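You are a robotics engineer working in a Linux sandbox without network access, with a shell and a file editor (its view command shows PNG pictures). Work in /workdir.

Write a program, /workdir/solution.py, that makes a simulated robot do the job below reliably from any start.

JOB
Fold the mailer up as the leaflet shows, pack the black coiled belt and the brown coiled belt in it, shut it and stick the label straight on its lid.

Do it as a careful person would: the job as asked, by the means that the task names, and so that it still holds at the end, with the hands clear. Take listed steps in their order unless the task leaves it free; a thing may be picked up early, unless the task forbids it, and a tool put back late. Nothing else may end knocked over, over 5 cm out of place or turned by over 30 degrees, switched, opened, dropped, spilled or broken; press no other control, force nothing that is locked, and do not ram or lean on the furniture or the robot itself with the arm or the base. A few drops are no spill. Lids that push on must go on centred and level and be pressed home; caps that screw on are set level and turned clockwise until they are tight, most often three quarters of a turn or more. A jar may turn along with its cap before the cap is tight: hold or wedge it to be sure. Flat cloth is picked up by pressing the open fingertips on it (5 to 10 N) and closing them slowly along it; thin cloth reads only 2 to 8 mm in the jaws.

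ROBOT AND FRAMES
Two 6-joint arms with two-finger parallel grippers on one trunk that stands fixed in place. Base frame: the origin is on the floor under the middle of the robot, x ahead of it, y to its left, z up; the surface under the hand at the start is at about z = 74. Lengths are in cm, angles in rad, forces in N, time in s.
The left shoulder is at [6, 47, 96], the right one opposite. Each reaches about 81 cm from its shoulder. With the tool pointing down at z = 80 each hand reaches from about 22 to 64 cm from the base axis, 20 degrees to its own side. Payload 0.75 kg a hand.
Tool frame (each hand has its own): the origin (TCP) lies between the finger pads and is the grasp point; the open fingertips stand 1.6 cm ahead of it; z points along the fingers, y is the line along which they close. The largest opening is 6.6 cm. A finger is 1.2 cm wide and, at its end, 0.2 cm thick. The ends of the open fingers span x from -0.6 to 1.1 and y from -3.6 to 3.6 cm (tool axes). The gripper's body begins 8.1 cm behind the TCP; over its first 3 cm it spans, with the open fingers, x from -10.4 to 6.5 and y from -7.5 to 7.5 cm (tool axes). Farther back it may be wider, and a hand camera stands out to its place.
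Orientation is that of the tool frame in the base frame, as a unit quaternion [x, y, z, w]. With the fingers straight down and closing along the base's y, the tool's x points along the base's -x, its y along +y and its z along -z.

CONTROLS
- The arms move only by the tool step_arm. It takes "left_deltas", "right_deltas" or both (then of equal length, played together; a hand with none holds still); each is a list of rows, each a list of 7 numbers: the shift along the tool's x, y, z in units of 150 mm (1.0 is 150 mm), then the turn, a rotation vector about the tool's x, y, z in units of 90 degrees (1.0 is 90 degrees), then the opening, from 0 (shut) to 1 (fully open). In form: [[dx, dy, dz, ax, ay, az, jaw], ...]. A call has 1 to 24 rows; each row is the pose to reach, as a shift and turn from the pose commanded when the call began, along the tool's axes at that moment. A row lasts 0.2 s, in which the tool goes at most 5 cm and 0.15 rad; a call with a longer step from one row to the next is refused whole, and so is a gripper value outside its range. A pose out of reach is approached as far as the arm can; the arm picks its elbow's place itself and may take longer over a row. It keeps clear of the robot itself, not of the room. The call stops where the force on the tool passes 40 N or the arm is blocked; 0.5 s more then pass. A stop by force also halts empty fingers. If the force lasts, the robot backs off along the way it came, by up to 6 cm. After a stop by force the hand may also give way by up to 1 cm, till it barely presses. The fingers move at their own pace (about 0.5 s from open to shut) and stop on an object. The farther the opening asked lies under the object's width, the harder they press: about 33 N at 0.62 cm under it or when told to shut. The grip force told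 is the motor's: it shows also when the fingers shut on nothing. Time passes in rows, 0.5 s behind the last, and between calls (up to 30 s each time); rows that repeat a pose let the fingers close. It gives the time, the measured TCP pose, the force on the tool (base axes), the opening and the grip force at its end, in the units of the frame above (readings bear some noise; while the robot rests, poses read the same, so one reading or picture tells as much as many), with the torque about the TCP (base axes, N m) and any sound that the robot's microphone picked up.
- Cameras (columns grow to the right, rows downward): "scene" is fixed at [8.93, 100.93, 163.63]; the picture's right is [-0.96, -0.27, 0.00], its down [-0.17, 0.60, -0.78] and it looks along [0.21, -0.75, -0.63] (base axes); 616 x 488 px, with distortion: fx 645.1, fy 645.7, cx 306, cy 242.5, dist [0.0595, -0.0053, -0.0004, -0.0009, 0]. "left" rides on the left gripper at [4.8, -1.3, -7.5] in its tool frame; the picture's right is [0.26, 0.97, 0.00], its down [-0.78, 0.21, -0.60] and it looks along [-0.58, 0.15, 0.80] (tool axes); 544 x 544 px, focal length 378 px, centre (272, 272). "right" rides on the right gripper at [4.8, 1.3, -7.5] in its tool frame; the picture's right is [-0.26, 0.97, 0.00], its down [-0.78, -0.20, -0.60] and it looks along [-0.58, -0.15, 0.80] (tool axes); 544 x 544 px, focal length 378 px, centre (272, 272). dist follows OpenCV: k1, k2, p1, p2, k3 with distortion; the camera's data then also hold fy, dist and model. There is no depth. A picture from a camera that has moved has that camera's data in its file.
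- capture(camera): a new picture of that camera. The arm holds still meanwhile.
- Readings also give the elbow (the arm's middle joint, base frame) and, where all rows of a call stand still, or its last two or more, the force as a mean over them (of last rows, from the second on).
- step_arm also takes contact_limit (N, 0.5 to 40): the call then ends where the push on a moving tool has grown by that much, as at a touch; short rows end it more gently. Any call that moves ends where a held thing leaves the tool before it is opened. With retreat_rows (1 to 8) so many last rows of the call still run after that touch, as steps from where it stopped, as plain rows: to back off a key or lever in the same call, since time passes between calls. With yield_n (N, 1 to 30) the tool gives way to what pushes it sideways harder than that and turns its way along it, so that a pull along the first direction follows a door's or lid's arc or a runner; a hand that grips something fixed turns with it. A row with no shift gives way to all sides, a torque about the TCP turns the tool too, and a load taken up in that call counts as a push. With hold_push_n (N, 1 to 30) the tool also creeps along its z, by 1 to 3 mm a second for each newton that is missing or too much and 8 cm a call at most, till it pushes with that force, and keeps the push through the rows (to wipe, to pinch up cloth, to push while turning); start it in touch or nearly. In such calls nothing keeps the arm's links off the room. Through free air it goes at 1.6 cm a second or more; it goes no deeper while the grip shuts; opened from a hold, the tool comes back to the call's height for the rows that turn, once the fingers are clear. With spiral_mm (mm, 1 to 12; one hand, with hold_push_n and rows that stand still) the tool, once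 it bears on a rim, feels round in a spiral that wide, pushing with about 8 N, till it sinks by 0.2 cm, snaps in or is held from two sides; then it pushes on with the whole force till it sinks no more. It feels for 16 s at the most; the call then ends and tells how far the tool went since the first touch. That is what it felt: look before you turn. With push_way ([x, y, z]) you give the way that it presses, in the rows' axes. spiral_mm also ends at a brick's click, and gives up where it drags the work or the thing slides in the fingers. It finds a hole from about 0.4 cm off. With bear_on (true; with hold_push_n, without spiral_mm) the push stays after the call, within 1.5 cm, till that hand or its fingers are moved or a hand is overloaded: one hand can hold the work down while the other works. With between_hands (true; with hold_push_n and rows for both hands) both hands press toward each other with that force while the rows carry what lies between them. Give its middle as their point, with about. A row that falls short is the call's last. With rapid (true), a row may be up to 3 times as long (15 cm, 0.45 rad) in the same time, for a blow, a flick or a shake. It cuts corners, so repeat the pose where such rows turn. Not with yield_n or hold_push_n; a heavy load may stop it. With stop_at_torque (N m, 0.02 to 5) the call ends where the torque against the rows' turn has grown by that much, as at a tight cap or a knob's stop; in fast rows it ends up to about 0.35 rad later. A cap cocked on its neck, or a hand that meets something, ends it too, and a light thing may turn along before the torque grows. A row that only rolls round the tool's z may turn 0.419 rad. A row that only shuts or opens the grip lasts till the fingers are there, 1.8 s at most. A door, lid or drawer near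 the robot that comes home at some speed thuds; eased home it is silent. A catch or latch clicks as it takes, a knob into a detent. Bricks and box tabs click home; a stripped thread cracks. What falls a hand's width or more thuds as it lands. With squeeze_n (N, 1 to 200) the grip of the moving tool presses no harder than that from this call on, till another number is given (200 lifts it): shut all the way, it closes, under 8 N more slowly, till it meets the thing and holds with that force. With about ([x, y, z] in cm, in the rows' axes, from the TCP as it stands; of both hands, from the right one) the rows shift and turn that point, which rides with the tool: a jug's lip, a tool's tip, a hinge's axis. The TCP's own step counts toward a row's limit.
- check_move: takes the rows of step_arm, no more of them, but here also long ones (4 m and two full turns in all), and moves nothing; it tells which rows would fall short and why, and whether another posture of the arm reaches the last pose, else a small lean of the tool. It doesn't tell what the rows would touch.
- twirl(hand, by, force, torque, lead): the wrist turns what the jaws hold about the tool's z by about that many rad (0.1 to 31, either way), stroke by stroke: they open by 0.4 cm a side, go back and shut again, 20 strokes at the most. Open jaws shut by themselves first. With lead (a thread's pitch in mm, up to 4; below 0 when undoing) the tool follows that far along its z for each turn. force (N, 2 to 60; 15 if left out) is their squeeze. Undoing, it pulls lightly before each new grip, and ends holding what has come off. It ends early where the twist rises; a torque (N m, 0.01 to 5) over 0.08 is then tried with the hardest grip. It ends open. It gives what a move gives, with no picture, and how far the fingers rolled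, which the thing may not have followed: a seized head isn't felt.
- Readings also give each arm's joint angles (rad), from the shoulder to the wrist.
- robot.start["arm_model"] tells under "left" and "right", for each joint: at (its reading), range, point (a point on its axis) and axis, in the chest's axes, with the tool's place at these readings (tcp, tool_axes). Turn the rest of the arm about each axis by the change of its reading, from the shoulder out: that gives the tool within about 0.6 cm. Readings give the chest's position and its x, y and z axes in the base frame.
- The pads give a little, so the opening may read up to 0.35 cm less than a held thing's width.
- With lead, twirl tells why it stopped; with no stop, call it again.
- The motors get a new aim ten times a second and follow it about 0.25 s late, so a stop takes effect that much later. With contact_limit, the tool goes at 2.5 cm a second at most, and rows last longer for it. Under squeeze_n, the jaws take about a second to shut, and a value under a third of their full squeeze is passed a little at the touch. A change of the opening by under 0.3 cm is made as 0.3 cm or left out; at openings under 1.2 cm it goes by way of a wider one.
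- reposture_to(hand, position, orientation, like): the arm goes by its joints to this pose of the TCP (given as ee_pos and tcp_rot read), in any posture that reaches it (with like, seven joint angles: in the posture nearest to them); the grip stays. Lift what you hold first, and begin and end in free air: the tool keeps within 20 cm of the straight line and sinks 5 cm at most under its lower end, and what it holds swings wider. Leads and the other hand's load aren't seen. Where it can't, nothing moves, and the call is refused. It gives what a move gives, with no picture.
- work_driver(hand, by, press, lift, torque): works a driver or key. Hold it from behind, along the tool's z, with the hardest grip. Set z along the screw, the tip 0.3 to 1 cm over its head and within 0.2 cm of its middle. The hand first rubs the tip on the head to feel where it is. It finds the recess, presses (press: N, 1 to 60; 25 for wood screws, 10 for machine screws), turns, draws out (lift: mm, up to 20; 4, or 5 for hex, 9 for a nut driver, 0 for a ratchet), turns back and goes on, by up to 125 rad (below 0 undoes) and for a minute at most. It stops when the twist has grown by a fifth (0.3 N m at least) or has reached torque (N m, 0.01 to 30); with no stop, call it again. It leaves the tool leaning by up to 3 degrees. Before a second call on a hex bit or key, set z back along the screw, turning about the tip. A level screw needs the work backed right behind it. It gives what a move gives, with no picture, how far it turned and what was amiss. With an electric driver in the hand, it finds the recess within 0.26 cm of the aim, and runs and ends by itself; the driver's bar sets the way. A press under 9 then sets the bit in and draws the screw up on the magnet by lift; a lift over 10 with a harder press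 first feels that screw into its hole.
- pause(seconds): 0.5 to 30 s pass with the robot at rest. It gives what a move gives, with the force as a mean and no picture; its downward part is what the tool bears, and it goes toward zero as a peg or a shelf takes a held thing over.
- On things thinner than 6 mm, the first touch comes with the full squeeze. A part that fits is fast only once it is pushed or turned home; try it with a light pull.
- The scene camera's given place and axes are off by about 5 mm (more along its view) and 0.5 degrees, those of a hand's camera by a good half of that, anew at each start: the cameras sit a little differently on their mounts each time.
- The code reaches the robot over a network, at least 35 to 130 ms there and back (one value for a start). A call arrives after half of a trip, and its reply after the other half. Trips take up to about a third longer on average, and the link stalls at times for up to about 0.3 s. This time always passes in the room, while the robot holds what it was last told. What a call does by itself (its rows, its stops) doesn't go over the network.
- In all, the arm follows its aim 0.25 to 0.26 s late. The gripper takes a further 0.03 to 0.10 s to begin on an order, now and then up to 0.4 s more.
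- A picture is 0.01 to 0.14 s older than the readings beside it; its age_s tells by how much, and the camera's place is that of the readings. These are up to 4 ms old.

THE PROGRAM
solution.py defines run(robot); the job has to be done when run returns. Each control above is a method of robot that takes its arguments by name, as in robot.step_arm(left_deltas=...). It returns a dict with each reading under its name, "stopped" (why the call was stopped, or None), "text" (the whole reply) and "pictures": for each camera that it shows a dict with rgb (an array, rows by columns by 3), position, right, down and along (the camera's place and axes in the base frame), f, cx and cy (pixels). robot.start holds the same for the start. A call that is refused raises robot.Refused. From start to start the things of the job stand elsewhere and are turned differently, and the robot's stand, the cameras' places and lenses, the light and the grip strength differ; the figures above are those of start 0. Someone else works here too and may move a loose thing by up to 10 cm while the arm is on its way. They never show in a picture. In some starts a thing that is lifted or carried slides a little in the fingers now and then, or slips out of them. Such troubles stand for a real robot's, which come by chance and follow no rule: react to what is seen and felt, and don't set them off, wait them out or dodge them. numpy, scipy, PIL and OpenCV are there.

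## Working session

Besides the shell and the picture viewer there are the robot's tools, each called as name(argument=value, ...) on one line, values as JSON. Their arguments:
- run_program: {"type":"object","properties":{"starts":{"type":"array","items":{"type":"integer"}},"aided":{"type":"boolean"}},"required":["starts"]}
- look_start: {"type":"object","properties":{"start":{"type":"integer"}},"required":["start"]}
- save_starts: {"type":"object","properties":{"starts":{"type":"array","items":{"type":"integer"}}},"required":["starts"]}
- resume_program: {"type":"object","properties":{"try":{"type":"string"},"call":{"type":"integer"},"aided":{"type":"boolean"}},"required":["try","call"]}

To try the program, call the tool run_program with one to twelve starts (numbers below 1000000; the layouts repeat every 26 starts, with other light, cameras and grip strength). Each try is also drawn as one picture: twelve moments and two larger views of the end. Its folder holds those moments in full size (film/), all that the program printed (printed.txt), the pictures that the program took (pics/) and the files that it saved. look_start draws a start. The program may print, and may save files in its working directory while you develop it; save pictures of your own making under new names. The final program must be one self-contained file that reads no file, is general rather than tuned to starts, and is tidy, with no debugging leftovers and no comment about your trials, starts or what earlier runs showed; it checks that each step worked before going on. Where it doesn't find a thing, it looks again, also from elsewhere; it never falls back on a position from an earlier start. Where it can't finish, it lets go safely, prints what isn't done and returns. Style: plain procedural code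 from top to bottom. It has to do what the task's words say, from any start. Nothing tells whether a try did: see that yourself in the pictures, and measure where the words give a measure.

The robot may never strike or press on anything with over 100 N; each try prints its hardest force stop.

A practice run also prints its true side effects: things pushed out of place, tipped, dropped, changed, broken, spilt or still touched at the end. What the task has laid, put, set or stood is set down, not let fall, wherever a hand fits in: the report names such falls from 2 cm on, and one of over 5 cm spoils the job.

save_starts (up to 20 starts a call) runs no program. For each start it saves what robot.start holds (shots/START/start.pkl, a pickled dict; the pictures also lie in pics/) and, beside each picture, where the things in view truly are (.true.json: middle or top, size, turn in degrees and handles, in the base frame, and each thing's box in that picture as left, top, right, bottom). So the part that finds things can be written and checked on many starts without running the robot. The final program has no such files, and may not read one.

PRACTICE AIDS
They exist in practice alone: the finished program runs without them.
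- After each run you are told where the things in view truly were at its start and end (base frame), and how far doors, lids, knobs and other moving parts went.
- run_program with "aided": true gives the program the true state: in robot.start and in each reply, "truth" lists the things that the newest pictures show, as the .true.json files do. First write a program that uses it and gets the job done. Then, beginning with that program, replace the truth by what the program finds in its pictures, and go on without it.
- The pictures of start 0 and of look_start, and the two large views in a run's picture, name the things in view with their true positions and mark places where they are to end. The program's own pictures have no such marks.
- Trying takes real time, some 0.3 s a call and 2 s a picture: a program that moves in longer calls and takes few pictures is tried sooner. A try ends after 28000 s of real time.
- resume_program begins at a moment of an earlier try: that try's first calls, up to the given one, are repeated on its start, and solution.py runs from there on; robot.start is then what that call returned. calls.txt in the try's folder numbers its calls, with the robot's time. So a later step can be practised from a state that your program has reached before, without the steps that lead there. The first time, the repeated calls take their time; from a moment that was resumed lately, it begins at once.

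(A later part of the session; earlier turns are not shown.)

```bash
cd /workdir; cat tmp/alldry.txt | cut -c1-200
```

```text
0 
1 
2 SLr stick_label/peel_label -0.17 x1
3 
4 SLr stick_label/lay_label/travel -0.14 x1
5 
6 
7 HAl raise_back_wall/drag/carry 0.60 x1
8 
9 
10 
11 
12 
13 
14 
15 
16 
17 ROr stick_label/peel_label/travel 0.70 x1
18 
19 HAl raise_back_wall/drag/carry 0.50 x1
20 
21 
22 ROr stick_label/peel_label/travel -0.80 x1
23 
24 
25 SLl press_label/touch_down/travel 0.01 x2
```

```bash
cd /workdir && ls && wc -l src/*.py && cat build.sh && ls runs | tail -20 && echo ---107 && cat runs/079_start107/out.txt | tail -20 && echo ---129 && cat runs/079_start129/out.txt | tail -20
```

```text
build.sh
dev
pics
runs
shots
solution.py
src
start0
tmp
  348 src/a_core.py
  208 src/b_vision.py
  222 src/c_setup.py
  206 src/d_room.py
   13 src/e_track.py
  242 src/f_hold.py
  270 src/g_fold.py
  142 src/h_pack.py
  149 src/i_shut.py
   90 src/y_main.py
  130 src/z_dev.py
 2020 total
#!/bin/bash
cd /workdir; cat src/[a-y]_*.py src/z_dev.py $1 > solution.py; python3 -c "import ast;ast.parse(open('/workdir/solution.py').read())"
074_start2
074_start22
074_start3
074_start5
075_start22
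076_start2
077_start2
078_start2
079_start104
079_start105
079_start107
079_start108
079_start109
079_start110
079_start112
079_start113
079_start116
079_start121
079_start126
079_start129
---107
    calibrate/calibrate calibrated 0.57
TROUBLE survey
---129
  ** calibrate/calibrate t=42 right hand out of reach, approac : row 6 (row 6: joint 5 at its end (1 is at the shoulder); short by 0.9 
TROUBLE too little of the blank is seen
```

```bash
cd /workdir && cat src/a_core.py
```

```text
"""Fold a roll-end mailer, pack two coiled belts in it, shut it and label it.

Lengths are in cm.  The box frame has its origin on the table under the middle of the
mailer's floor, X towards the lid, Y to the left and Z up.
"""
import copy
import re
from collections import namedtuple

import cv2
import numpy as np
from scipy.ndimage import distance_transform_edt, map_coordinates
from scipy.optimize import least_squares
from scipy.spatial import cKDTree
from scipy.spatial.transform import Rotation

HANDS = ('left', 'right')
SIDE = {'left': 1, 'right': -1}
OTHER = {'left': 'right', 'right': 'left'}
TABLE = 74.0
X, Y, Z = np.eye(3)
S = {}
# A hand's true place and axes, its opening, and the force that it is to exert (base frame).
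Pose = namedtuple('Pose', 'p R jaw push', defaults=[np.zeros(3)])


class Trouble(Exception):
    """A step did not work out."""


# ---------------------------------------------------------------- geometry

def unit(v):
    v = np.asarray(v, float)
    return v / np.linalg.norm(v)


def rot(axis, a):
    c, s = np.cos(a), np.sin(a)
    return np.array([[[1, 0, 0], [0, c, -s], [0, s, c]],
                     [[c, 0, s], [0, 1, 0], [-s, 0, c]],
                     [[c, -s, 0], [s, c, 0], [0, 0, 1]]][axis], float)


def turn(v):
    return cv2.Rodrigues(np.asarray(v, float))[0]


def turn_of(R):
    return Rotation.from_matrix(R).as_rotvec()


def frame(z, y):
    """Tool axes with the fingers along z that close as nearly along y as can be."""
    z = unit(z)
    y = unit(np.asarray(y, float) - z * np.dot(y, z))
    return np.column_stack([np.cross(y, z), y, z])


def wrap(a):
    return (a + np.pi) % (2 * np.pi) - np.pi


def sin(deg):
    return np.sin(np.radians(deg))


def cos(deg):
    return np.cos(np.radians(deg))


DOWN = frame([0, 0, -1], [0, 1, 0])

# ---------------------------------------------------------------- arm model

UPPER, FORE, WRIST, KINK = 30.594, 30.0, 19.97, 0.1974
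STIFFNESS = 100 * np.array([95, 300, 300, 70, 80, 80.0])
GAP = 6.59
TIP_X, TIP_Z = 0.31, 1.65


def shoulder(h):
    return np.array([6.0, 47.0 * SIDE[h], 96.0])


def forward(h, q):
    """TCP and tool axes at these joint angles."""
    waist = rot(2, q[0])
    fore = waist @ rot(1, q[1] + q[2])
    R = fore @ rot(2, q[3]) @ rot(1, q[4]) @ rot(2, q[5])
    upper = waist @ rot(1, q[1] + KINK)
    return shoulder(h) + UPPER * upper[:, 2] + FORE * fore[:, 2] + WRIST * R[:, 2], R


def inverse(h, p, R):
    """Joint angles (first axis) for a pose or an array of poses, elbow up and wrist bent forward."""
    x, y, z = np.moveaxis(p - WRIST * R[..., 2] - shoulder(h), -1, 0)
    d = np.clip(np.sqrt(x * x + y * y + z * z), 1, UPPER + FORE - 1e-3)
    q0 = np.arctan2(y, x)
    q1 = np.arctan2(np.hypot(x, y), z) - KINK - np.arccos((UPPER ** 2 + d * d - FORE ** 2) / (2 * UPPER * d))
    q2 = np.pi + KINK - np.arccos((UPPER ** 2 + FORE ** 2 - d * d) / (2 * UPPER * FORE))
    E = np.moveaxis(np.broadcast_to(R, (*x.shape, 3, 3)), (-2, -1), (0, 1))
    out, side = np.cos(q0) * E[0] + np.sin(q0) * E[1], np.cos(q0) * E[1] - np.sin(q0) * E[0]
    under, along = np.cos(q1 + q2) * out - np.sin(q1 + q2) * E[2], np.sin(q1 + q2) * out + np.cos(q1 + q2) * E[2]
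    return np.array([q0, q1, q2, np.arctan2(side[2], under[2]), np.arccos(np.clip(along[2], -1, 1)),
                     np.arctan2(along[1], -along[0])])


def slack(h, p, R):
    """How far a pose lies inside what the arm does well; below 0 it lies outside."""
    q = inverse(h, p, R)
    reach = np.linalg.norm(p - WRIST * R[..., 2] - shoulder(h), axis=-1)
    return np.min([(59.6 - reach) / 10, 1.15 - q[1], 2.95 - q[2], 2.6 - abs(q[3]), q[4] - 0.15, 2.1 - q[4],
                   2.95 - abs(q[5])], 0)


def joint_error(cal, q):
    """True joint angles minus their readings."""
    e = cal[:6].copy()
    e[1] += cal[12] * (np.sin(q[1] + KINK) - 0.7)
    e[2] += cal[13] * (np.sin(q[1] + q[2]) - 0.9)
    return e


def read_pose(h):
    r = S['reply']
    return np.array(r[h + '_ee_pos'], float), Rotation.from_quat(r[h + '_tcp_rot']).as_matrix()


def read_joints(h):
    return inverse(h, *read_pose(h))


def true_pose(h):
    """Where the hand really is, by the calibrated model."""
    if 'rehearsal' in S:
        return S[h]['goal'][:2]
    q = read_joints(h)
    return forward(h, q + joint_error(S[h]['cal'], q))


# ---------------------------------------------------------------- moving

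def begin(robot):
    S.clear()
    S.update(robot=robot, reply=robot.start, fold=dict.fromkeys(PANELS, 0.0), white={}, belts={}, locked=set(),
             clicks=0, effort=0)
    for h in HANDS:
        S[h] = dict(cal=np.zeros(14), goal=Pose(None, None, 1.0), holds=None)
        resync(h)


def resync(h):
    """At the start and after a stop the robot aims at where the hand is."""
    arm = S[h]
    arm.update(sent=read_pose(h), q=read_joints(h), way=np.zeros(6), goal=Pose(*true_pose(h), arm['goal'].jaw))


def command_for(h, pose):
    """What to ask for so that the hand truly gets to a pose and pushes there, for all friction and sag."""
    arm = S[h]
    q = inverse(h, pose.p, pose.R)
    q = q - joint_error(arm['cal'], q - arm['cal'][:6])
    if np.any(pose.push):
        ends = [p + TIP_Z * R[:, 2] for p, R in (forward(h, q + d) for d in 1e-4 * np.eye(7, 6))]
        q = q + (np.array(ends[:6]) - ends[6]) @ pose.push / 1e-4 / STIFFNESS
    arm['way'] = np.clip(arm['way'] + wrap(q - arm['q']) / 0.0015, -1, 1)
    arm['q'] = q
    load = np.sin(q[1] + KINK) + 0.6 * np.sin(q[1] + q[2])
    friction = np.array([2.7, 4.5 + 7 * load, 7.2, 2, 2.5, 2]) / 1000
    return forward(h, q + friction * arm['way'] - [0, (13 * load - 8.5) / 1000, 0, 0, 0, 0])


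def between(a, b, t):
    return Pose(a.p + (b.p - a.p) * t, a.R @ turn(turn_of(a.R.T @ b.R) * t), a.jaw + (b.jaw - a.jaw) * t,
                a.push + (b.push - a.push) * t)


def rows_for(a, b, step):
    length, push = np.linalg.norm(b.p - a.p), np.linalg.norm(b.push - a.push)
    return max(1, int(np.ceil(max(length / step, length / 4.2 + push / 6, abs(b.jaw - a.jaw) / 0.5,
                                  np.linalg.norm(turn_of(a.R.T @ b.R)) / min(0.11, 0.1 * step)))))


def send(paths, options):
    """Play lists of up to 24 poses, one a row.  Returns why they were cut short, if so, and the rows played."""
    commands, rows = {}, {}
    for h, path in paths.items():
        p0, R0 = S[h]['sent']
        commands[h] = [command_for(h, pose) for pose in path]
        rows[h + '_deltas'] = [[*(R0.T @ (p - p0) / 15), *(turn_of(R0.T @ R) / (np.pi / 2)),
                                float(np.clip(pose.jaw, 0, 1))] for (p, R), pose in zip(commands[h], path)]
    reply = S['reply'] = S['robot'].step_arm(**rows, **options)
    S['clicks'] += 'click' in str(reply.get('heard'))
    short = {key.split()[0]: str(reply[key]) for key in reply if 'out of reach' in key}
    cut = reply['stopped'] or ' '.join(short.values())
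    row = re.search(r'row (\d+)', cut)
    played = min(int(row.group(1)), len(path)) if row else len(path)
    for h in paths:
        S[h].update(sent=commands[h][played - 1], goal=paths[h][played - 1])
    for h in HANDS:
        if reply['stopped'] or h in short:
            resync(h)
    return cut, played


def move(step=3.0, rest=0, options=None, tries=4, **ways):
    """Lead one hand or both through poses, by at most `step` cm a row, and stay for `rest` rows."""
    ways = {h: way if isinstance(way, list) else [way] for h, way in ways.items()}
    legs = max(len(way) for way in ways.values())
    ways = {h: [S[h]['goal']] + way + [way[-1]] * (legs - len(way)) for h, way in ways.items()}
    paths = {h: [] for h in ways}
    for k in range(legs):
        n = max(rows_for(way[k], way[k + 1], step) for way in ways.values())
        for h, way in ways.items():
            paths[h] += [between(way[k], way[k + 1], (i + 1) / n) for i in range(n)]
    for h, path in paths.items():
        path += [path[-1]] * rest
    if 'rehearsal' in S:
        for h, path in paths.items():
            S['rehearsal'][h] += path
            S[h]['goal'] = path[-1]
        return
    for first in range(0, len(path), 24):
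        idle = {h: S[h]['goal'] for h in HANDS if h not in paths and np.any(S[h]['goal'].push)}
        cut, played = send({h: path[first:first + 24] for h, path in paths.items()}, options or {})
        if cut:
            return go_on(cut, {h: path[first + played - 1:] for h, path in paths.items()}, idle, step, options, tries - 1)


def go_on(cut, paths, idle, step, options, tries):
    """A stop takes the push off a resting hand too: put it back, and carry on if the cause is harmless."""
    if not tries:
        raise Trouble(cut)
    stopped = S['reply']['stopped']
    overloaded = [h for h in idle if stopped and f'({h} hand)' in stopped and 'force' in stopped]
    if stopped and idle:
        move(tries=tries, **{h: goal._replace(push=goal.push * (0.8 if h in overloaded else 1)) for h, goal in idle.items()})
    if stopped and not overloaded and 'left the tool' not in stopped:
        raise Trouble(cut)
    if not stopped and any(rows_for(S[h]['goal'], path[0]._replace(push=np.zeros(3)), 1.5) > 1
                           for h, path in paths.items()):
        raise Trouble(cut)
    if all(len(path) > 1 for path in paths.values()):
        move(step, 0, options, tries, **{h: path[1:] for h, path in paths.items()})


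def wait(seconds):
    if 'rehearsal' not in S:
        S['reply'] = S['robot'].pause(seconds=seconds)


def gap(h):
    return S['reply'][h + '_finger_gap']


# ---------------------------------------------------------------- the box frame

def box_axes():
    return rot(2, S['box'][2])


def to_base(point):
    return np.array([*S['box'][:2], TABLE]) + box_axes() @ np.asarray(point, float)


def to_box(point):
    return (np.asarray(point, float) - [*S['box'][:2], TABLE]) @ box_axes()


def tip_in_tool(jaw, finger):
    return np.array([TIP_X, finger * jaw * GAP / 2, TIP_Z])


def mirror(h):
    return np.diag([1.0, SIDE[h], 1.0])


def at(h, point, R, jaw=0.0, finger=0, push=(0, 0, 0)):
    """The pose that puts a fingertip (0: the middle of both) at a point of the box frame.

    All is given as for the left hand, and is mirrored for the right one.
    """
    M = mirror(h)
    R = box_axes() @ M @ R @ M
    return Pose(to_base(M @ point) - R @ tip_in_tool(jaw, SIDE[h] * finger), R, jaw, box_axes() @ M @ push)


def tip(h, finger=0):
    """Where a fingertip is now, in the terms of `at`."""
    p, R = true_pose(h)
    return mirror(h) @ to_box(p + R @ tip_in_tool(S[h]['goal'].jaw, SIDE[h] * finger))


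def leaning(x, y, closing=90):
    """Tool axes of a hand whose wrist leans by so many degrees towards X and Y; it closes at an angle to X."""
    return frame([-np.tan(np.radians(x)), -np.tan(np.radians(y)), -1], [cos(closing), sin(closing), 0])


# ---------------------------------------------------------------- the mailer's panels

CARD = 0.28


def both_sides(half):
    return half + [(x, -y) for x, y in half[::-1]]


def panel_table():
    """For each panel: its parent, a point of its crease, the way it points when flat, and its outline."""
    ear = [(5.5, 8.48), (5.5, 12.7), (5.9, 13.05), (9.25, 13.05), (10.63, 10.7), (10.78, 8.48)]
    wing = [(11.25, 7.7), (11.65, 9.2), (12.25, 10.1), (13.0, 10.9), (14.1, 11.75), (15.4, 12.55), (18.4, 12.55),
            (20.05, 7.7)]
    tuck = [(20.97, 7.2), (24.2, 7.2), (25.0, 7.0), (25.6, 6.55), (26.0, 5.9), (26.1, 5.3)]
    table = {'floor': (None, 0, Z, both_sides([(-5.15, 8.82), (5.15, 8.82)])),
             'front': ('floor', 5.15, -X, both_sides([(-11.0, 1.05), (-11.0, 8.48), (-5.15, 8.48)])),
             'back': ('floor', 5.15, X, both_sides([(5.15, 8.48), (11.06, 8.48)])),
             'lid': ('back', 11.06, X, both_sides([(11.06, 7.7), (20.97, 7.7)])),
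             'tuck': ('lid', 20.97, X, both_sides(tuck))}
    for h, s in SIDE.items():
        for name, parent, crease, outline in (
                ('front ear', 'front', 8.48, [(-x, y) for x, y in ear]), ('back ear', 'back', 8.48, ear),
                ('wing', 'lid', 7.7, wing),
                ('outer', 'floor', 8.82, [(-5.25, 8.82), (-5.25, 14.73), (5.25, 14.73), (5.25, 8.82)]),
                ('top', h + ' outer', 14.73, [(-4.85, 14.73), (-4.85, 15.4), (4.85, 15.4), (4.85, 14.73)]),
                ('inner', h + ' top', 15.4, [(-4.85, 15.4), (-4.55, 20.8), (4.55, 20.8), (4.85, 15.4)])):
            table[h + ' ' + name] = (parent, crease, s * Y, [(x, s * y) for x, y in outline])
    return table


PANELS = panel_table()


def panel_pose(name, fold):
    """The turn and shift that take a panel from where it lay flat to where the creases' angles put it."""
    parent, crease, way, _ = PANELS[name]
    if parent is None:
        return np.eye(3), np.zeros(3)
    R, t = panel_pose(parent, fold)
    hinge, bend = crease * way + CARD / 2 * Z, turn(np.radians(fold.get(name, 0)) * np.cross(way, Z))
    return R @ bend, R @ (hinge - bend @ hinge) + t


def folded(name, points, fold):
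    R, t = panel_pose(name, fold)
    return np.asarray(points, float) @ R.T + t
```

```bash
cd /workdir && cat src/b_vision.py src/c_setup.py
```

```text
# ---------------------------------------------------------------- cameras

MOUNT = np.array([4.82, -1.28, -7.48]), turn([-0.5436, -0.4184, 1.264])
FINGER_OUTLINES = (np.array([(100, 171.5), (149, 165), (154.8, 166.5), (152.5, 200), (128, 245)]),
                   np.array([(440, 254), (393.5, 225.5), (391, 225.3), (376.5, 253), (385, 303)]))
FINGER_SHADES = [np.int32([(0, 150), (178, 138), (178, 215), (70, 420), (90, 544), (0, 544)]),
                 np.int32([(544, 290), (395, 195), (352, 245), (372, 400), (430, 544), (544, 544)])]
HALF_OUTLINE = np.array([
    (-9.97, 0), (-10.1, 0.52), (-10.5, 0.92), (-11.0, 1.05), (-11.0, 8.48), (-10.78, 8.5), (-10.63, 10.7),
    (-9.25, 13.05), (-5.9, 13.05), (-5.5, 12.7), (-5.25, 12.7), (-5.25, 14.6), (-4.85, 14.6), (-4.55, 20.8),
    (-0.9, 20.8), (-0.75, 21.15), (0.75, 21.15), (0.9, 20.8), (4.55, 20.8), (4.85, 14.6), (5.25, 14.6),
    (5.25, 12.7), (5.5, 12.7), (5.9, 13.05), (9.25, 13.05), (10.63, 10.7), (10.78, 8.5), (11.25, 7.75),
    (11.65, 9.2), (12.25, 10.1), (13.0, 10.9), (14.1, 11.75), (15.4, 12.55), (18.4, 12.55), (20.05, 7.75),
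    (20.85, 7.75), (20.85, 7.2), (24.2, 7.2), (25.0, 7.0), (25.6, 6.55), (26.0, 5.9), (26.1, 5.3), (26.1, 0)])
OUTLINE = np.vstack([HALF_OUTLINE, (HALF_OUTLINE * [1, -1])[-2:0:-1]])


def mount(h, cal):
    """Place and axes of a hand's camera in its tool frame."""
    c, R = MOUNT
    if h == 'right':
        c, R = c * [1, -1, 1], np.diag([1, -1, 1]) @ R @ np.diag([-1, 1, 1])
    return c + cal[6:9], turn(cal[9:12]) @ R


def place_camera(view, cal):
    """Set a hand picture's camera from its joint readings and a calibration."""
    p, R = forward(view['name'], view['q'] + joint_error(cal, view['q']))
    c, axes = mount(view['name'], cal)
    view['place'], view['axes'] = p + R @ c, R @ axes


def white_of(rgb):
    """A camera's colour cast, from the bright and nearly grey parts of a picture."""
    pixels = rgb.reshape(-1, 3)[::7]
    grey = pixels.mean(1)
    tint = pixels[(grey > np.percentile(grey, 55)) & (pixels.max(1) < 250)]
    tint = tint / tint.mean(1, keepdims=True)
    warmth = tint[:, 0] - tint[:, 2]
    return np.median(tint[warmth < np.percentile(warmth, 10) + 0.1], 0)


def view_of(name, pic):
    """A picture with its camera, a grey image and a measure of how card-coloured it is."""
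    rgb = cv2.GaussianBlur(pic['rgb'].astype(np.float32), (0, 0), 0.8)
    if name not in S['white']:
        S['white'][name] = white_of(rgb)
    rgb = rgb / S['white'][name]
    return dict(name=name, rgb=rgb, grey=rgb.mean(2), warm=rgb[..., 0] - rgb[..., 2],
                f=np.array([pic['f'], pic.get('fy', pic['f'])]), centre=np.array([pic['cx'], pic['cy']]) - 0.5,
                dist=pic.get('dist'), place=np.array(pic['position']),
                axes=np.column_stack([pic['right'], pic['down'], pic['along']]))


def look(name):
    view = view_of(name, S['robot'].capture(camera=name)['pictures'][name])
    if name in HANDS:
        view['q'] = read_joints(name)
        place_camera(view, S[name]['cal'])
    elif 'scene' in S:
        view['place'], view['axes'] = S['scene']
    return view


def project(view, points):
    Q = (points - view['place']) @ view['axes']
    xy = Q[..., :2] / np.maximum(Q[..., 2:], 1e-3)
    if view['dist'] is not None:
        k1, k2, p1, p2, k3 = view['dist']
        xy = np.clip(xy, -1.5, 1.5)
        x, y = xy[..., 0], xy[..., 1]
        r2 = x * x + y * y
        g = 1 + r2 * (k1 + r2 * (k2 + r2 * k3))
        xy = np.stack([x * g + 2 * p1 * x * y + p2 * (r2 + 2 * x * x),
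                       y * g + p1 * (r2 + 2 * y * y) + 2 * p2 * x * y], -1)
    return view['centre'] + view['f'] * xy


def sample(image, uv, order=1):
    return map_coordinates(image, [uv[..., 1], uv[..., 0]], order=order, mode='constant')


def sample_rgb(view, uv):
    return np.stack([sample(view['rgb'][..., c], uv) for c in range(3)], -1)


def placed(points, box):
    return np.asarray(points, float) @ rot(2, box[2]).T + [box[0], box[1], TABLE]


def along_outline(polygon, step, shortest):
    """Points along a clockwise polygon with their outward normals."""
    points, normals = [], []
    for a, b in zip(polygon, np.roll(polygon, -1, 0)):
        length = np.linalg.norm(b - a)
        if length >= shortest:
            d = (b - a) / length
            n = max(1, int((length - 0.3) / step))
            for t in (np.arange(n) + 0.5) / n:
                points.append([*(a + d * (0.15 + t * (length - 0.3))), CARD])
                normals.append([-d[1], d[0], 0])
    return np.array(points), np.array(normals)


RIM, RIM_OUT = along_outline(OUTLINE, 0.35, 0.9)


def find_edges(view, points, outward, reach):
    """Near each model point, where the card's colour ends: usable ones, pixels, pixel normals."""
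    u = project(view, points)
    t = project(view, points + 0.05 * np.cross([0, 0, 1], outward)) - u
    n = np.column_stack([t[:, 1], -t[:, 0]]) / (np.linalg.norm(t, axis=1, keepdims=True) + 1e-9)
    n *= np.sign(((project(view, points + 0.05 * outward) - u) * n).sum(1))[:, None]
    s = np.arange(-reach - 1.5, reach + 1.6, 0.5)
    profile = sample(view['warm'], u[:, None] + s[None, :, None] * n[:, None])
    drop, s = profile[:, :-6] - profile[:, 6:], s[3:-3]
    k = np.clip((drop * (1 - 0.3 * (s / reach) ** 2)).argmax(1), 1, len(s) - 2)
    a, b, c = (drop[np.arange(len(k)), k + d] for d in (-1, 0, 1))
    edge = u + (s[k] + 0.25 * np.clip((a - c) / np.minimum(a - 2 * b + c, -1e-6), -1, 1))[:, None] * n
    inside = sample(view['grey'], edge - 4 * n)
    good = ((b > 0.09 * inside) & (inside > 25) & (sample(view['grey'], edge + 9 * n) > 0.5 * inside)
            & ((points - view['place']) @ view['axes'][:, 2] > 3))
    return good, edge, n


def match_blank(view, box):
    """Match the flat blank's outline in one picture whose camera may be some degrees off."""
    view = dict(view)
    points, outward = placed(RIM, box), RIM_OUT @ rot(2, box[2]).T
    share = view['warm'] / (view['grey'] + 20)
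    card = (share > 0.17).astype(np.float32)
    bare = ((share < 0.12) & (view['grey'] > 50)).astype(np.float32)
    axes, best = view['axes'], (-1, None)
    for a in np.radians(np.arange(-8, 8.1)):
        for b in np.radians(np.arange(-8, 8.1)):
            view['axes'] = axes @ turn([a, b, 0])
            score = (sample(card, project(view, points - 0.6 * outward), 0)
                     * sample(bare, project(view, points + 0.6 * outward), 0)).sum()
            best = max(best, (score, view['axes']), key=lambda x: x[0])
    view['axes'] = best[1]
    for reach in (30, 22, 15, 10, 6, 4, 3):
        good, edge, n = find_edges(view, points, outward, reach)
        if good.sum() < 30:
            return None
        axes, place = view['axes'], view['place']

        def misfit(v):
            view['axes'], view['place'] = axes @ turn(v[:3]), place + v[3:]
            return np.r_[((project(view, points[good]) - edge[good]) * n[good]).sum(1), v[3:] * reach / 12]
        left = misfit(least_squares(misfit, np.zeros(6), loss='cauchy', f_scale=reach / 5).x)[:-3]
    close = np.flatnonzero(good)[abs(left) < 1.5]
    if len(close) < 50 or len(close) < 0.7 * good.sum():
        return None
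    return RIM[close], edge[close], n[close]


def find_fingertips(h, views):
    """The pixels of the two open fingertips, from pictures with different backgrounds."""
    grey = np.minimum(np.mean([v['grey'] for v in views], 0), 110)
    if h == 'right':
        grey = grey[:, ::-1]
    found = []
    for sign, outline in zip((1, -1), FINGER_OUTLINES):
        points, normals = [], []
        for a, b in zip(outline[:-1], outline[1:]):
            length = np.linalg.norm(b - a)
            if length > 10:
                d = (b - a) / length
                points += [a + d * t for t in np.linspace(3, length - 3, 12)]
                normals += [sign * np.array([d[1], -d[0]])] * 12
        shift = np.zeros(2)
        for span in (np.arange(-40, 41.0), np.arange(-1, 1.01, 0.1)):
            shifts = shift + np.stack(np.meshgrid(span, span), -1).reshape(-1, 2)
            uv, n = shifts[:, None] + np.array(points), 1.2 * np.array(normals)
            contrast = (sample(grey, uv + n) - sample(grey, uv - n)).reshape(len(shifts), 3, -1).mean(2)
            shift = shifts[np.sqrt(np.maximum(contrast, 0)).sum(1).argmax()]
        found.append(outline[2:4].mean(0) + shift)
    if h == 'right':
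        found = [[grey.shape[1] - 1 - u, v] for u, v in found[::-1]]
    return np.array(found)


def fit_arms(views):
    """Joint offsets and camera mounts of both arms, and the blank's place, from its outline."""
    tips = {h: find_fingertips(h, [v for v in views if v['name'] == h]) for h in HANDS}
    views = [v for v in views if v['match'] is not None]
    spread = np.r_[[0.03] * 6, [0.3] * 3, [0.006] * 3, [0.008] * 2]
    scale = np.r_[spread, spread, 2, 2, 0.1]
    start = np.r_[np.zeros(28), S['box']]
    start[[13, 27]] = 0.01

    def misfit(v):
        cal = {'left': v[:14], 'right': v[14:28]}
        parts = [(v - start) / scale]
        for view in views:
            place_camera(view, cal[view['name']])
            points, edge, n = view['match']
            parts.append(((project(view, placed(points, v[28:])) - edge) * n).sum(1) / 3)
        for h in HANDS:
            place, axes = mount(h, cal[h])
            ends = np.array([[TIP_X, -3.28, TIP_Z], [TIP_X, 3.28, TIP_Z]])
            parts.append((project({**views[0], 'place': place, 'axes': axes}, ends) - tips[h]).ravel() / 0.7)
        return np.concatenate(parts)
    fit = least_squares(misfit, start, x_scale=scale, loss='soft_l1')
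    S['left']['cal'], S['right']['cal'], S['box'] = fit.x[:14], fit.x[14:28], fit.x[28:]
    return 3 * np.median(abs(misfit(fit.x)[31:]))


# ---------------------------------------------------------------- what stands on the table

MAP_STEP = 0.5
MAP = np.stack([*np.meshgrid(np.arange(5, 90, MAP_STEP), np.arange(-60, 75, MAP_STEP), indexing='ij'),
                np.full((170, 270), TABLE)], -1)
BELT_RADIUS, BELT_HEIGHT, FEEDER_HEIGHT = 2.6, 1.8, 7.5
LABEL = np.array(both_sides([(-4, 3), (4, 3)]))
FEEDER = np.array(both_sides([(-1.65, 6), (10.15, 6)]))


def steepness(view, points):
    """How steeply a camera looks down on points: 1 is straight down, 0 is out of the picture or behind a finger."""
    free, rays = np.ones(view['grey'].shape, np.uint8), points - view['place']
    if view['name'] in HANDS:
        free = cv2.fillPoly(free, FINGER_SHADES, 0)[:, ::SIDE[view['name']]]
    seen = sample(free, project(view, points), 0) * (rays @ view['axes'][:, 2] > 1)
    return -rays[..., 2] / np.linalg.norm(rays, axis=-1) * seen


def top_view(views, height):
    """The table from above, pieced together from the steepest views; true for things of this height."""
    points = MAP + height * Z
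    steepest, rgb = np.zeros(MAP.shape[:2]), np.zeros(MAP.shape, np.float32)
    for view in views:
        steep = steepness(view, points)
        take = steep > steepest
        rgb[take] = sample_rgb(view, project(view, points[take])) / np.percentile(view['grey'], 90)
        steepest = np.maximum(steepest, steep)
    return rgb


def card_and_table(rgb):
    """Masks of what is card-coloured and of what is as pale as the table, which counts as 1."""
    grey = rgb.mean(-1)
    share = (rgb[..., 0] - rgb[..., 2]) / (grey + 0.1)
    return (share > 0.2) & (share < 0.8) & (grey > 0.16), (abs(share) < 0.1) & (grey > 0.45)


def painted(polygon, pose):
    """The cells of the map that a polygon covers."""
    cells = (polygon @ rot(2, pose[2])[:2, :2].T + pose[:2] - MAP[0, 0, :2]) / MAP_STEP
    return cv2.fillPoly(np.zeros(MAP.shape[:2], np.uint8), [np.int32(cells[:, ::-1] + 0.5)], 1)


def widened(mask, by):
    return distance_transform_edt(mask == 0) * MAP_STEP <= by


def drawn(polygon):
    return painted(polygon, np.r_[MAP[60, 60, :2], 0]) > 0


def locate(parts):
    """How well and where some `drawn` shapes together best cover the evidence (0 to 1) that goes with each."""
    best = (-1, None)
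    for yaw in range(-180, 180, 3):
        score = 1
        for shape, evidence in parts:
            turned = cv2.warpAffine(np.float32(shape[:121, :121] / shape.sum()),
                                    cv2.getRotationMatrix2D((60, 60), yaw, 1), (121, 121))
            score = score * cv2.matchTemplate(np.pad(np.float32(evidence), 60), turned, cv2.TM_CCORR)
        i, j = np.unravel_index(score.argmax(), score.shape)
        best = max(best, (score[i, j], np.r_[MAP[i, j, :2], np.radians(yaw)]), key=lambda x: x[0])
    return best


def find_blank(views):
    """The rough place of the flat blank, or None."""
    card, table = np.sum([card_and_table(top_view([view], 0)) for view in views], 0)
    share, blank = (card + 0.15) / (card + table + 0.3), drawn(OUTLINE)
    score, box = locate([(blank, share), (widened(blank, 3) & ~blank, 1 - share)])
    return box if score > 0.42 else None


def find_label(views):
    """The rough place of the printed label on its dark feeder, X pointing into the feeder, or None."""
    grey = top_view(views, FEEDER_HEIGHT).mean(2)
    pale, label, feeder = np.clip(grey * 4 - 1.7, 0, 1), drawn(LABEL), drawn(FEEDER)
    ink = cv2.dilate(np.uint8(cv2.morphologyEx(grey, cv2.MORPH_BLACKHAT, np.ones((4, 4))) > 0.12), np.ones((3, 3)))
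    score, label = locate([(label, pale), (drawn(0.7 * LABEL), ink), (feeder & ~label, (1 - pale) * (grey > 0)),
                           (widened(feeder, 9) & ~widened(feeder, 5), grey > 0.4)])
    return label if score > 0.25 else None


def colour_of(place, views):
    """The colour of a belt that lies at a place, or None if it is no belt's."""
    ring = np.array([[place[0] + 1.8 * cos(a), place[1] + 1.8 * sin(a), TABLE + BELT_HEIGHT] for a in range(0, 360, 15)])
    seen = [np.median(sample_rgb(view, project(view, ring)), 0) for view in views if steepness(view, ring).min() > 0.6]
    if not seen:
        return None
    red, green, blue = np.exp(np.mean(np.log(np.array(seen) + 1), 0))
    if red < 1.12 * green:
        return 'black'
    if red > 1.45 * green + 2 * (green - blue):
        return 'red'
    return 'brown' if red - green > 1.4 * (green - blue) else None


def find_belts(views):
    """The rough places of the belts, by colour: dark rings with something paler all round."""
    green = top_view(views, BELT_HEIGHT)[..., 1]
    x, y = np.mgrid[-9:10, -9:10] * MAP_STEP
    radius, contrasts = np.hypot(x, y), []
    for a in range(0, 360, 45):
        sector = x * cos(a) + y * sin(a) > cos(25) * radius
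        inner, outer = (cv2.filter2D(green, -1, np.float32(mask / mask.sum())) for mask in
                        (sector & (abs(radius - 1.7) < 0.6), sector & (abs(radius - 3.7) < 0.6)))
        contrasts.append((outer - inner) / (outer + 0.1) * (inner > 0.02))
    open_table = cv2.blur(np.float32(green > 0.45), (31, 31))
    score, belts = np.sort(contrasts, 0)[:4].mean(0) * np.minimum(1, 1.4 * open_table) ** 2, {}
    score[(MAP[..., :2] @ S['edge'][0] < S['edge'][1] + 2) | (np.linalg.norm(MAP[..., :2], axis=2) > 85)] = 0
    while score.max() > 0.3:
        place = MAP[np.unravel_index(score.argmax(), score.shape)][:2].copy()
        belts.setdefault(colour_of(place, views), place)
        score[np.linalg.norm(MAP[..., :2] - place, axis=2) < 2 * BELT_RADIUS] = 0
    belts.pop(None, None)
    return belts


def find_table_edge(rgb):
    """The table's near edge, as its inward normal and its distance from the robot."""
    card, table = card_and_table(rgb)
    near = (np.linalg.norm(MAP[..., :2] - [30, 0], axis=2) < 50) & (rgb.sum(2) > 0) & ~card
    cells, votes, lines = MAP[near][:, :2], np.where(table[near], 1, -1), []
    for angle in range(-80, 81):
        normal = np.array([cos(angle), sin(angle)])
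        strips, depths = np.histogram(cells @ normal, np.arange(0, 45, MAP_STEP), weights=votes)
        steps = np.convolve(strips, [1] * 8 + [-1] * 8, 'valid')
        lines.append((steps.max(), normal, depths[steps.argmax() + 8]))
    return max(lines, key=lambda line: line[0])[1:]


def find_leaflet(rgb):
    """The heights of the leaning leaflet over the map.  It shows by its pictures, which are card-coloured too."""
    normal, edge = S['edge']
    others = painted(OUTLINE, S['box'])
    for belt in S['belts'].values():
        others[np.linalg.norm(MAP[..., :2] - belt, axis=2) < BELT_RADIUS] = 1
    prints = card_and_table(rgb)[0] & ~widened(others, 3) & (MAP[..., :2] @ normal > edge + 25)
    prints = cv2.morphologyEx(prints.astype(np.uint8), cv2.MORPH_OPEN, np.ones((4, 4)))
    count, groups = cv2.connectedComponents(widened(prints, 6).astype(np.uint8))
    if count < 2:
        return np.zeros(prints.shape)
    cells = MAP[(groups == np.bincount(groups[prints > 0]).argmax()) & (prints > 0)][:, :2]
    hull = cv2.convexHull(np.float32(np.vstack([cells, cells + 30 * normal])))[:, 0]
    return 0.9 * MAP_STEP * distance_transform_edt(widened(painted(hull, np.zeros(3)), 5.5))


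def survey(views):
    """Find the table's edge, the leaflet, the feeder and the belts.  True if all that is needed was seen."""
    flat = top_view(views, 0)
    S['edge'], S['label'] = find_table_edge(flat), find_label(views)
    S['belts'] = find_belts(views)
    S['leaflet'] = find_leaflet(flat)
    return S['label'] is not None and 'black' in S['belts'] and 'brown' in S['belts']


# ---------------------------------------------------------------- getting ready

def park_pose(h):
    return Pose(np.array([27.0, 36.0 * SIDE[h], 101.0]), DOWN, 1.0)


def viewing_pose(target, distance, lean, roll):
    """A pose whose camera looks at a point, the fingers leaning by (x, y) and rolled."""
    R = frame([lean[0], lean[1], -1], [-sin(roll), cos(roll), 0])
    return Pose(target - R @ (np.array([4.8, 0, -7.5]) + distance * unit([-0.42, 0, 0.9])), R, 1.0)


def overview():
    """Pictures of the whole table from high above."""
    views = []
    for h, s in SIDE.items():
        for x, y, lean in ((38, 4, (-0.2, -0.45)), (58, 18, (0.05, -0.3)), (42, 38, (-0.25, 0))):
            move(step=4, **{h: viewing_pose(np.array([x, s * y, TABLE]), 44, (lean[0], s * lean[1]), 0)})
            views.append(look(h))
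        move(step=4, **{h: park_pose(h)})
    return views


def calibration_poses(h):
    """Some well spread poses from which the hand sees much of the blank's outline."""
    rng = np.random.default_rng(0)
    poses = []
    for _ in range(8000):
        target = to_base([rng.uniform(-3, 16), rng.uniform(-11, 11), 0])
        pose = viewing_pose(target, rng.uniform(20, 32), rng.uniform(-0.7, 0.7, 2), rng.uniform(-100, 100))
        p, R = pose[:2]
        if (86 < p[2] < 98 and 27 < p[0] < 50 and (p - 20 * R[:, 2])[0] > 26 and slack(h, p, R) > 0.15
                and abs(inverse(h, p, R)[3]) < 1.3):
            poses.append(pose)
    if len(poses) < 20:
        raise Trouble('the mailer lies out of reach')
    joints = np.array([inverse(h, pose.p, pose.R) for pose in poses[:250]]) * [2, 2, 1.5, 1, 1, 0.6]
    chosen = [int(np.argmin(np.linalg.norm(joints - joints.mean(0), axis=1)))]
    while len(chosen) < 7:
        chosen.append(int(np.argmax(np.linalg.norm(joints[:, None] - joints[chosen], axis=2).min(1))))
    return [poses[i] for i in sorted(chosen, key=lambda i: joints[i, 5])]


def calibrate():
    """Learn how each hand and its camera really sit, from pictures of the blank, which are returned."""
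    views = []
    for h in HANDS:
        for pose in calibration_poses(h):
            move(step=4, **{h: pose})
            views.append(look(h))
            views[-1]['match'] = match_blank(views[-1], S['box'])
        move(step=4, **{h: park_pose(h)})
    if any(sum(v['name'] == h and v['match'] is not None for v in views) < 4 for h in HANDS):
        raise Trouble('too little of the blank is seen')
    misfit = fit_arms(views)
    note('calibrated', misfit)
    for h in HANDS:
        S[h]['goal'] = Pose(*forward(h, S[h]['q'] + joint_error(S[h]['cal'], S[h]['q'])), 1.0)
    if misfit > 1.5:
        raise Trouble('the pictures of the blank do not agree')
    for view in views:
        place_camera(view, S[view['name']]['cal'])
    return views
```

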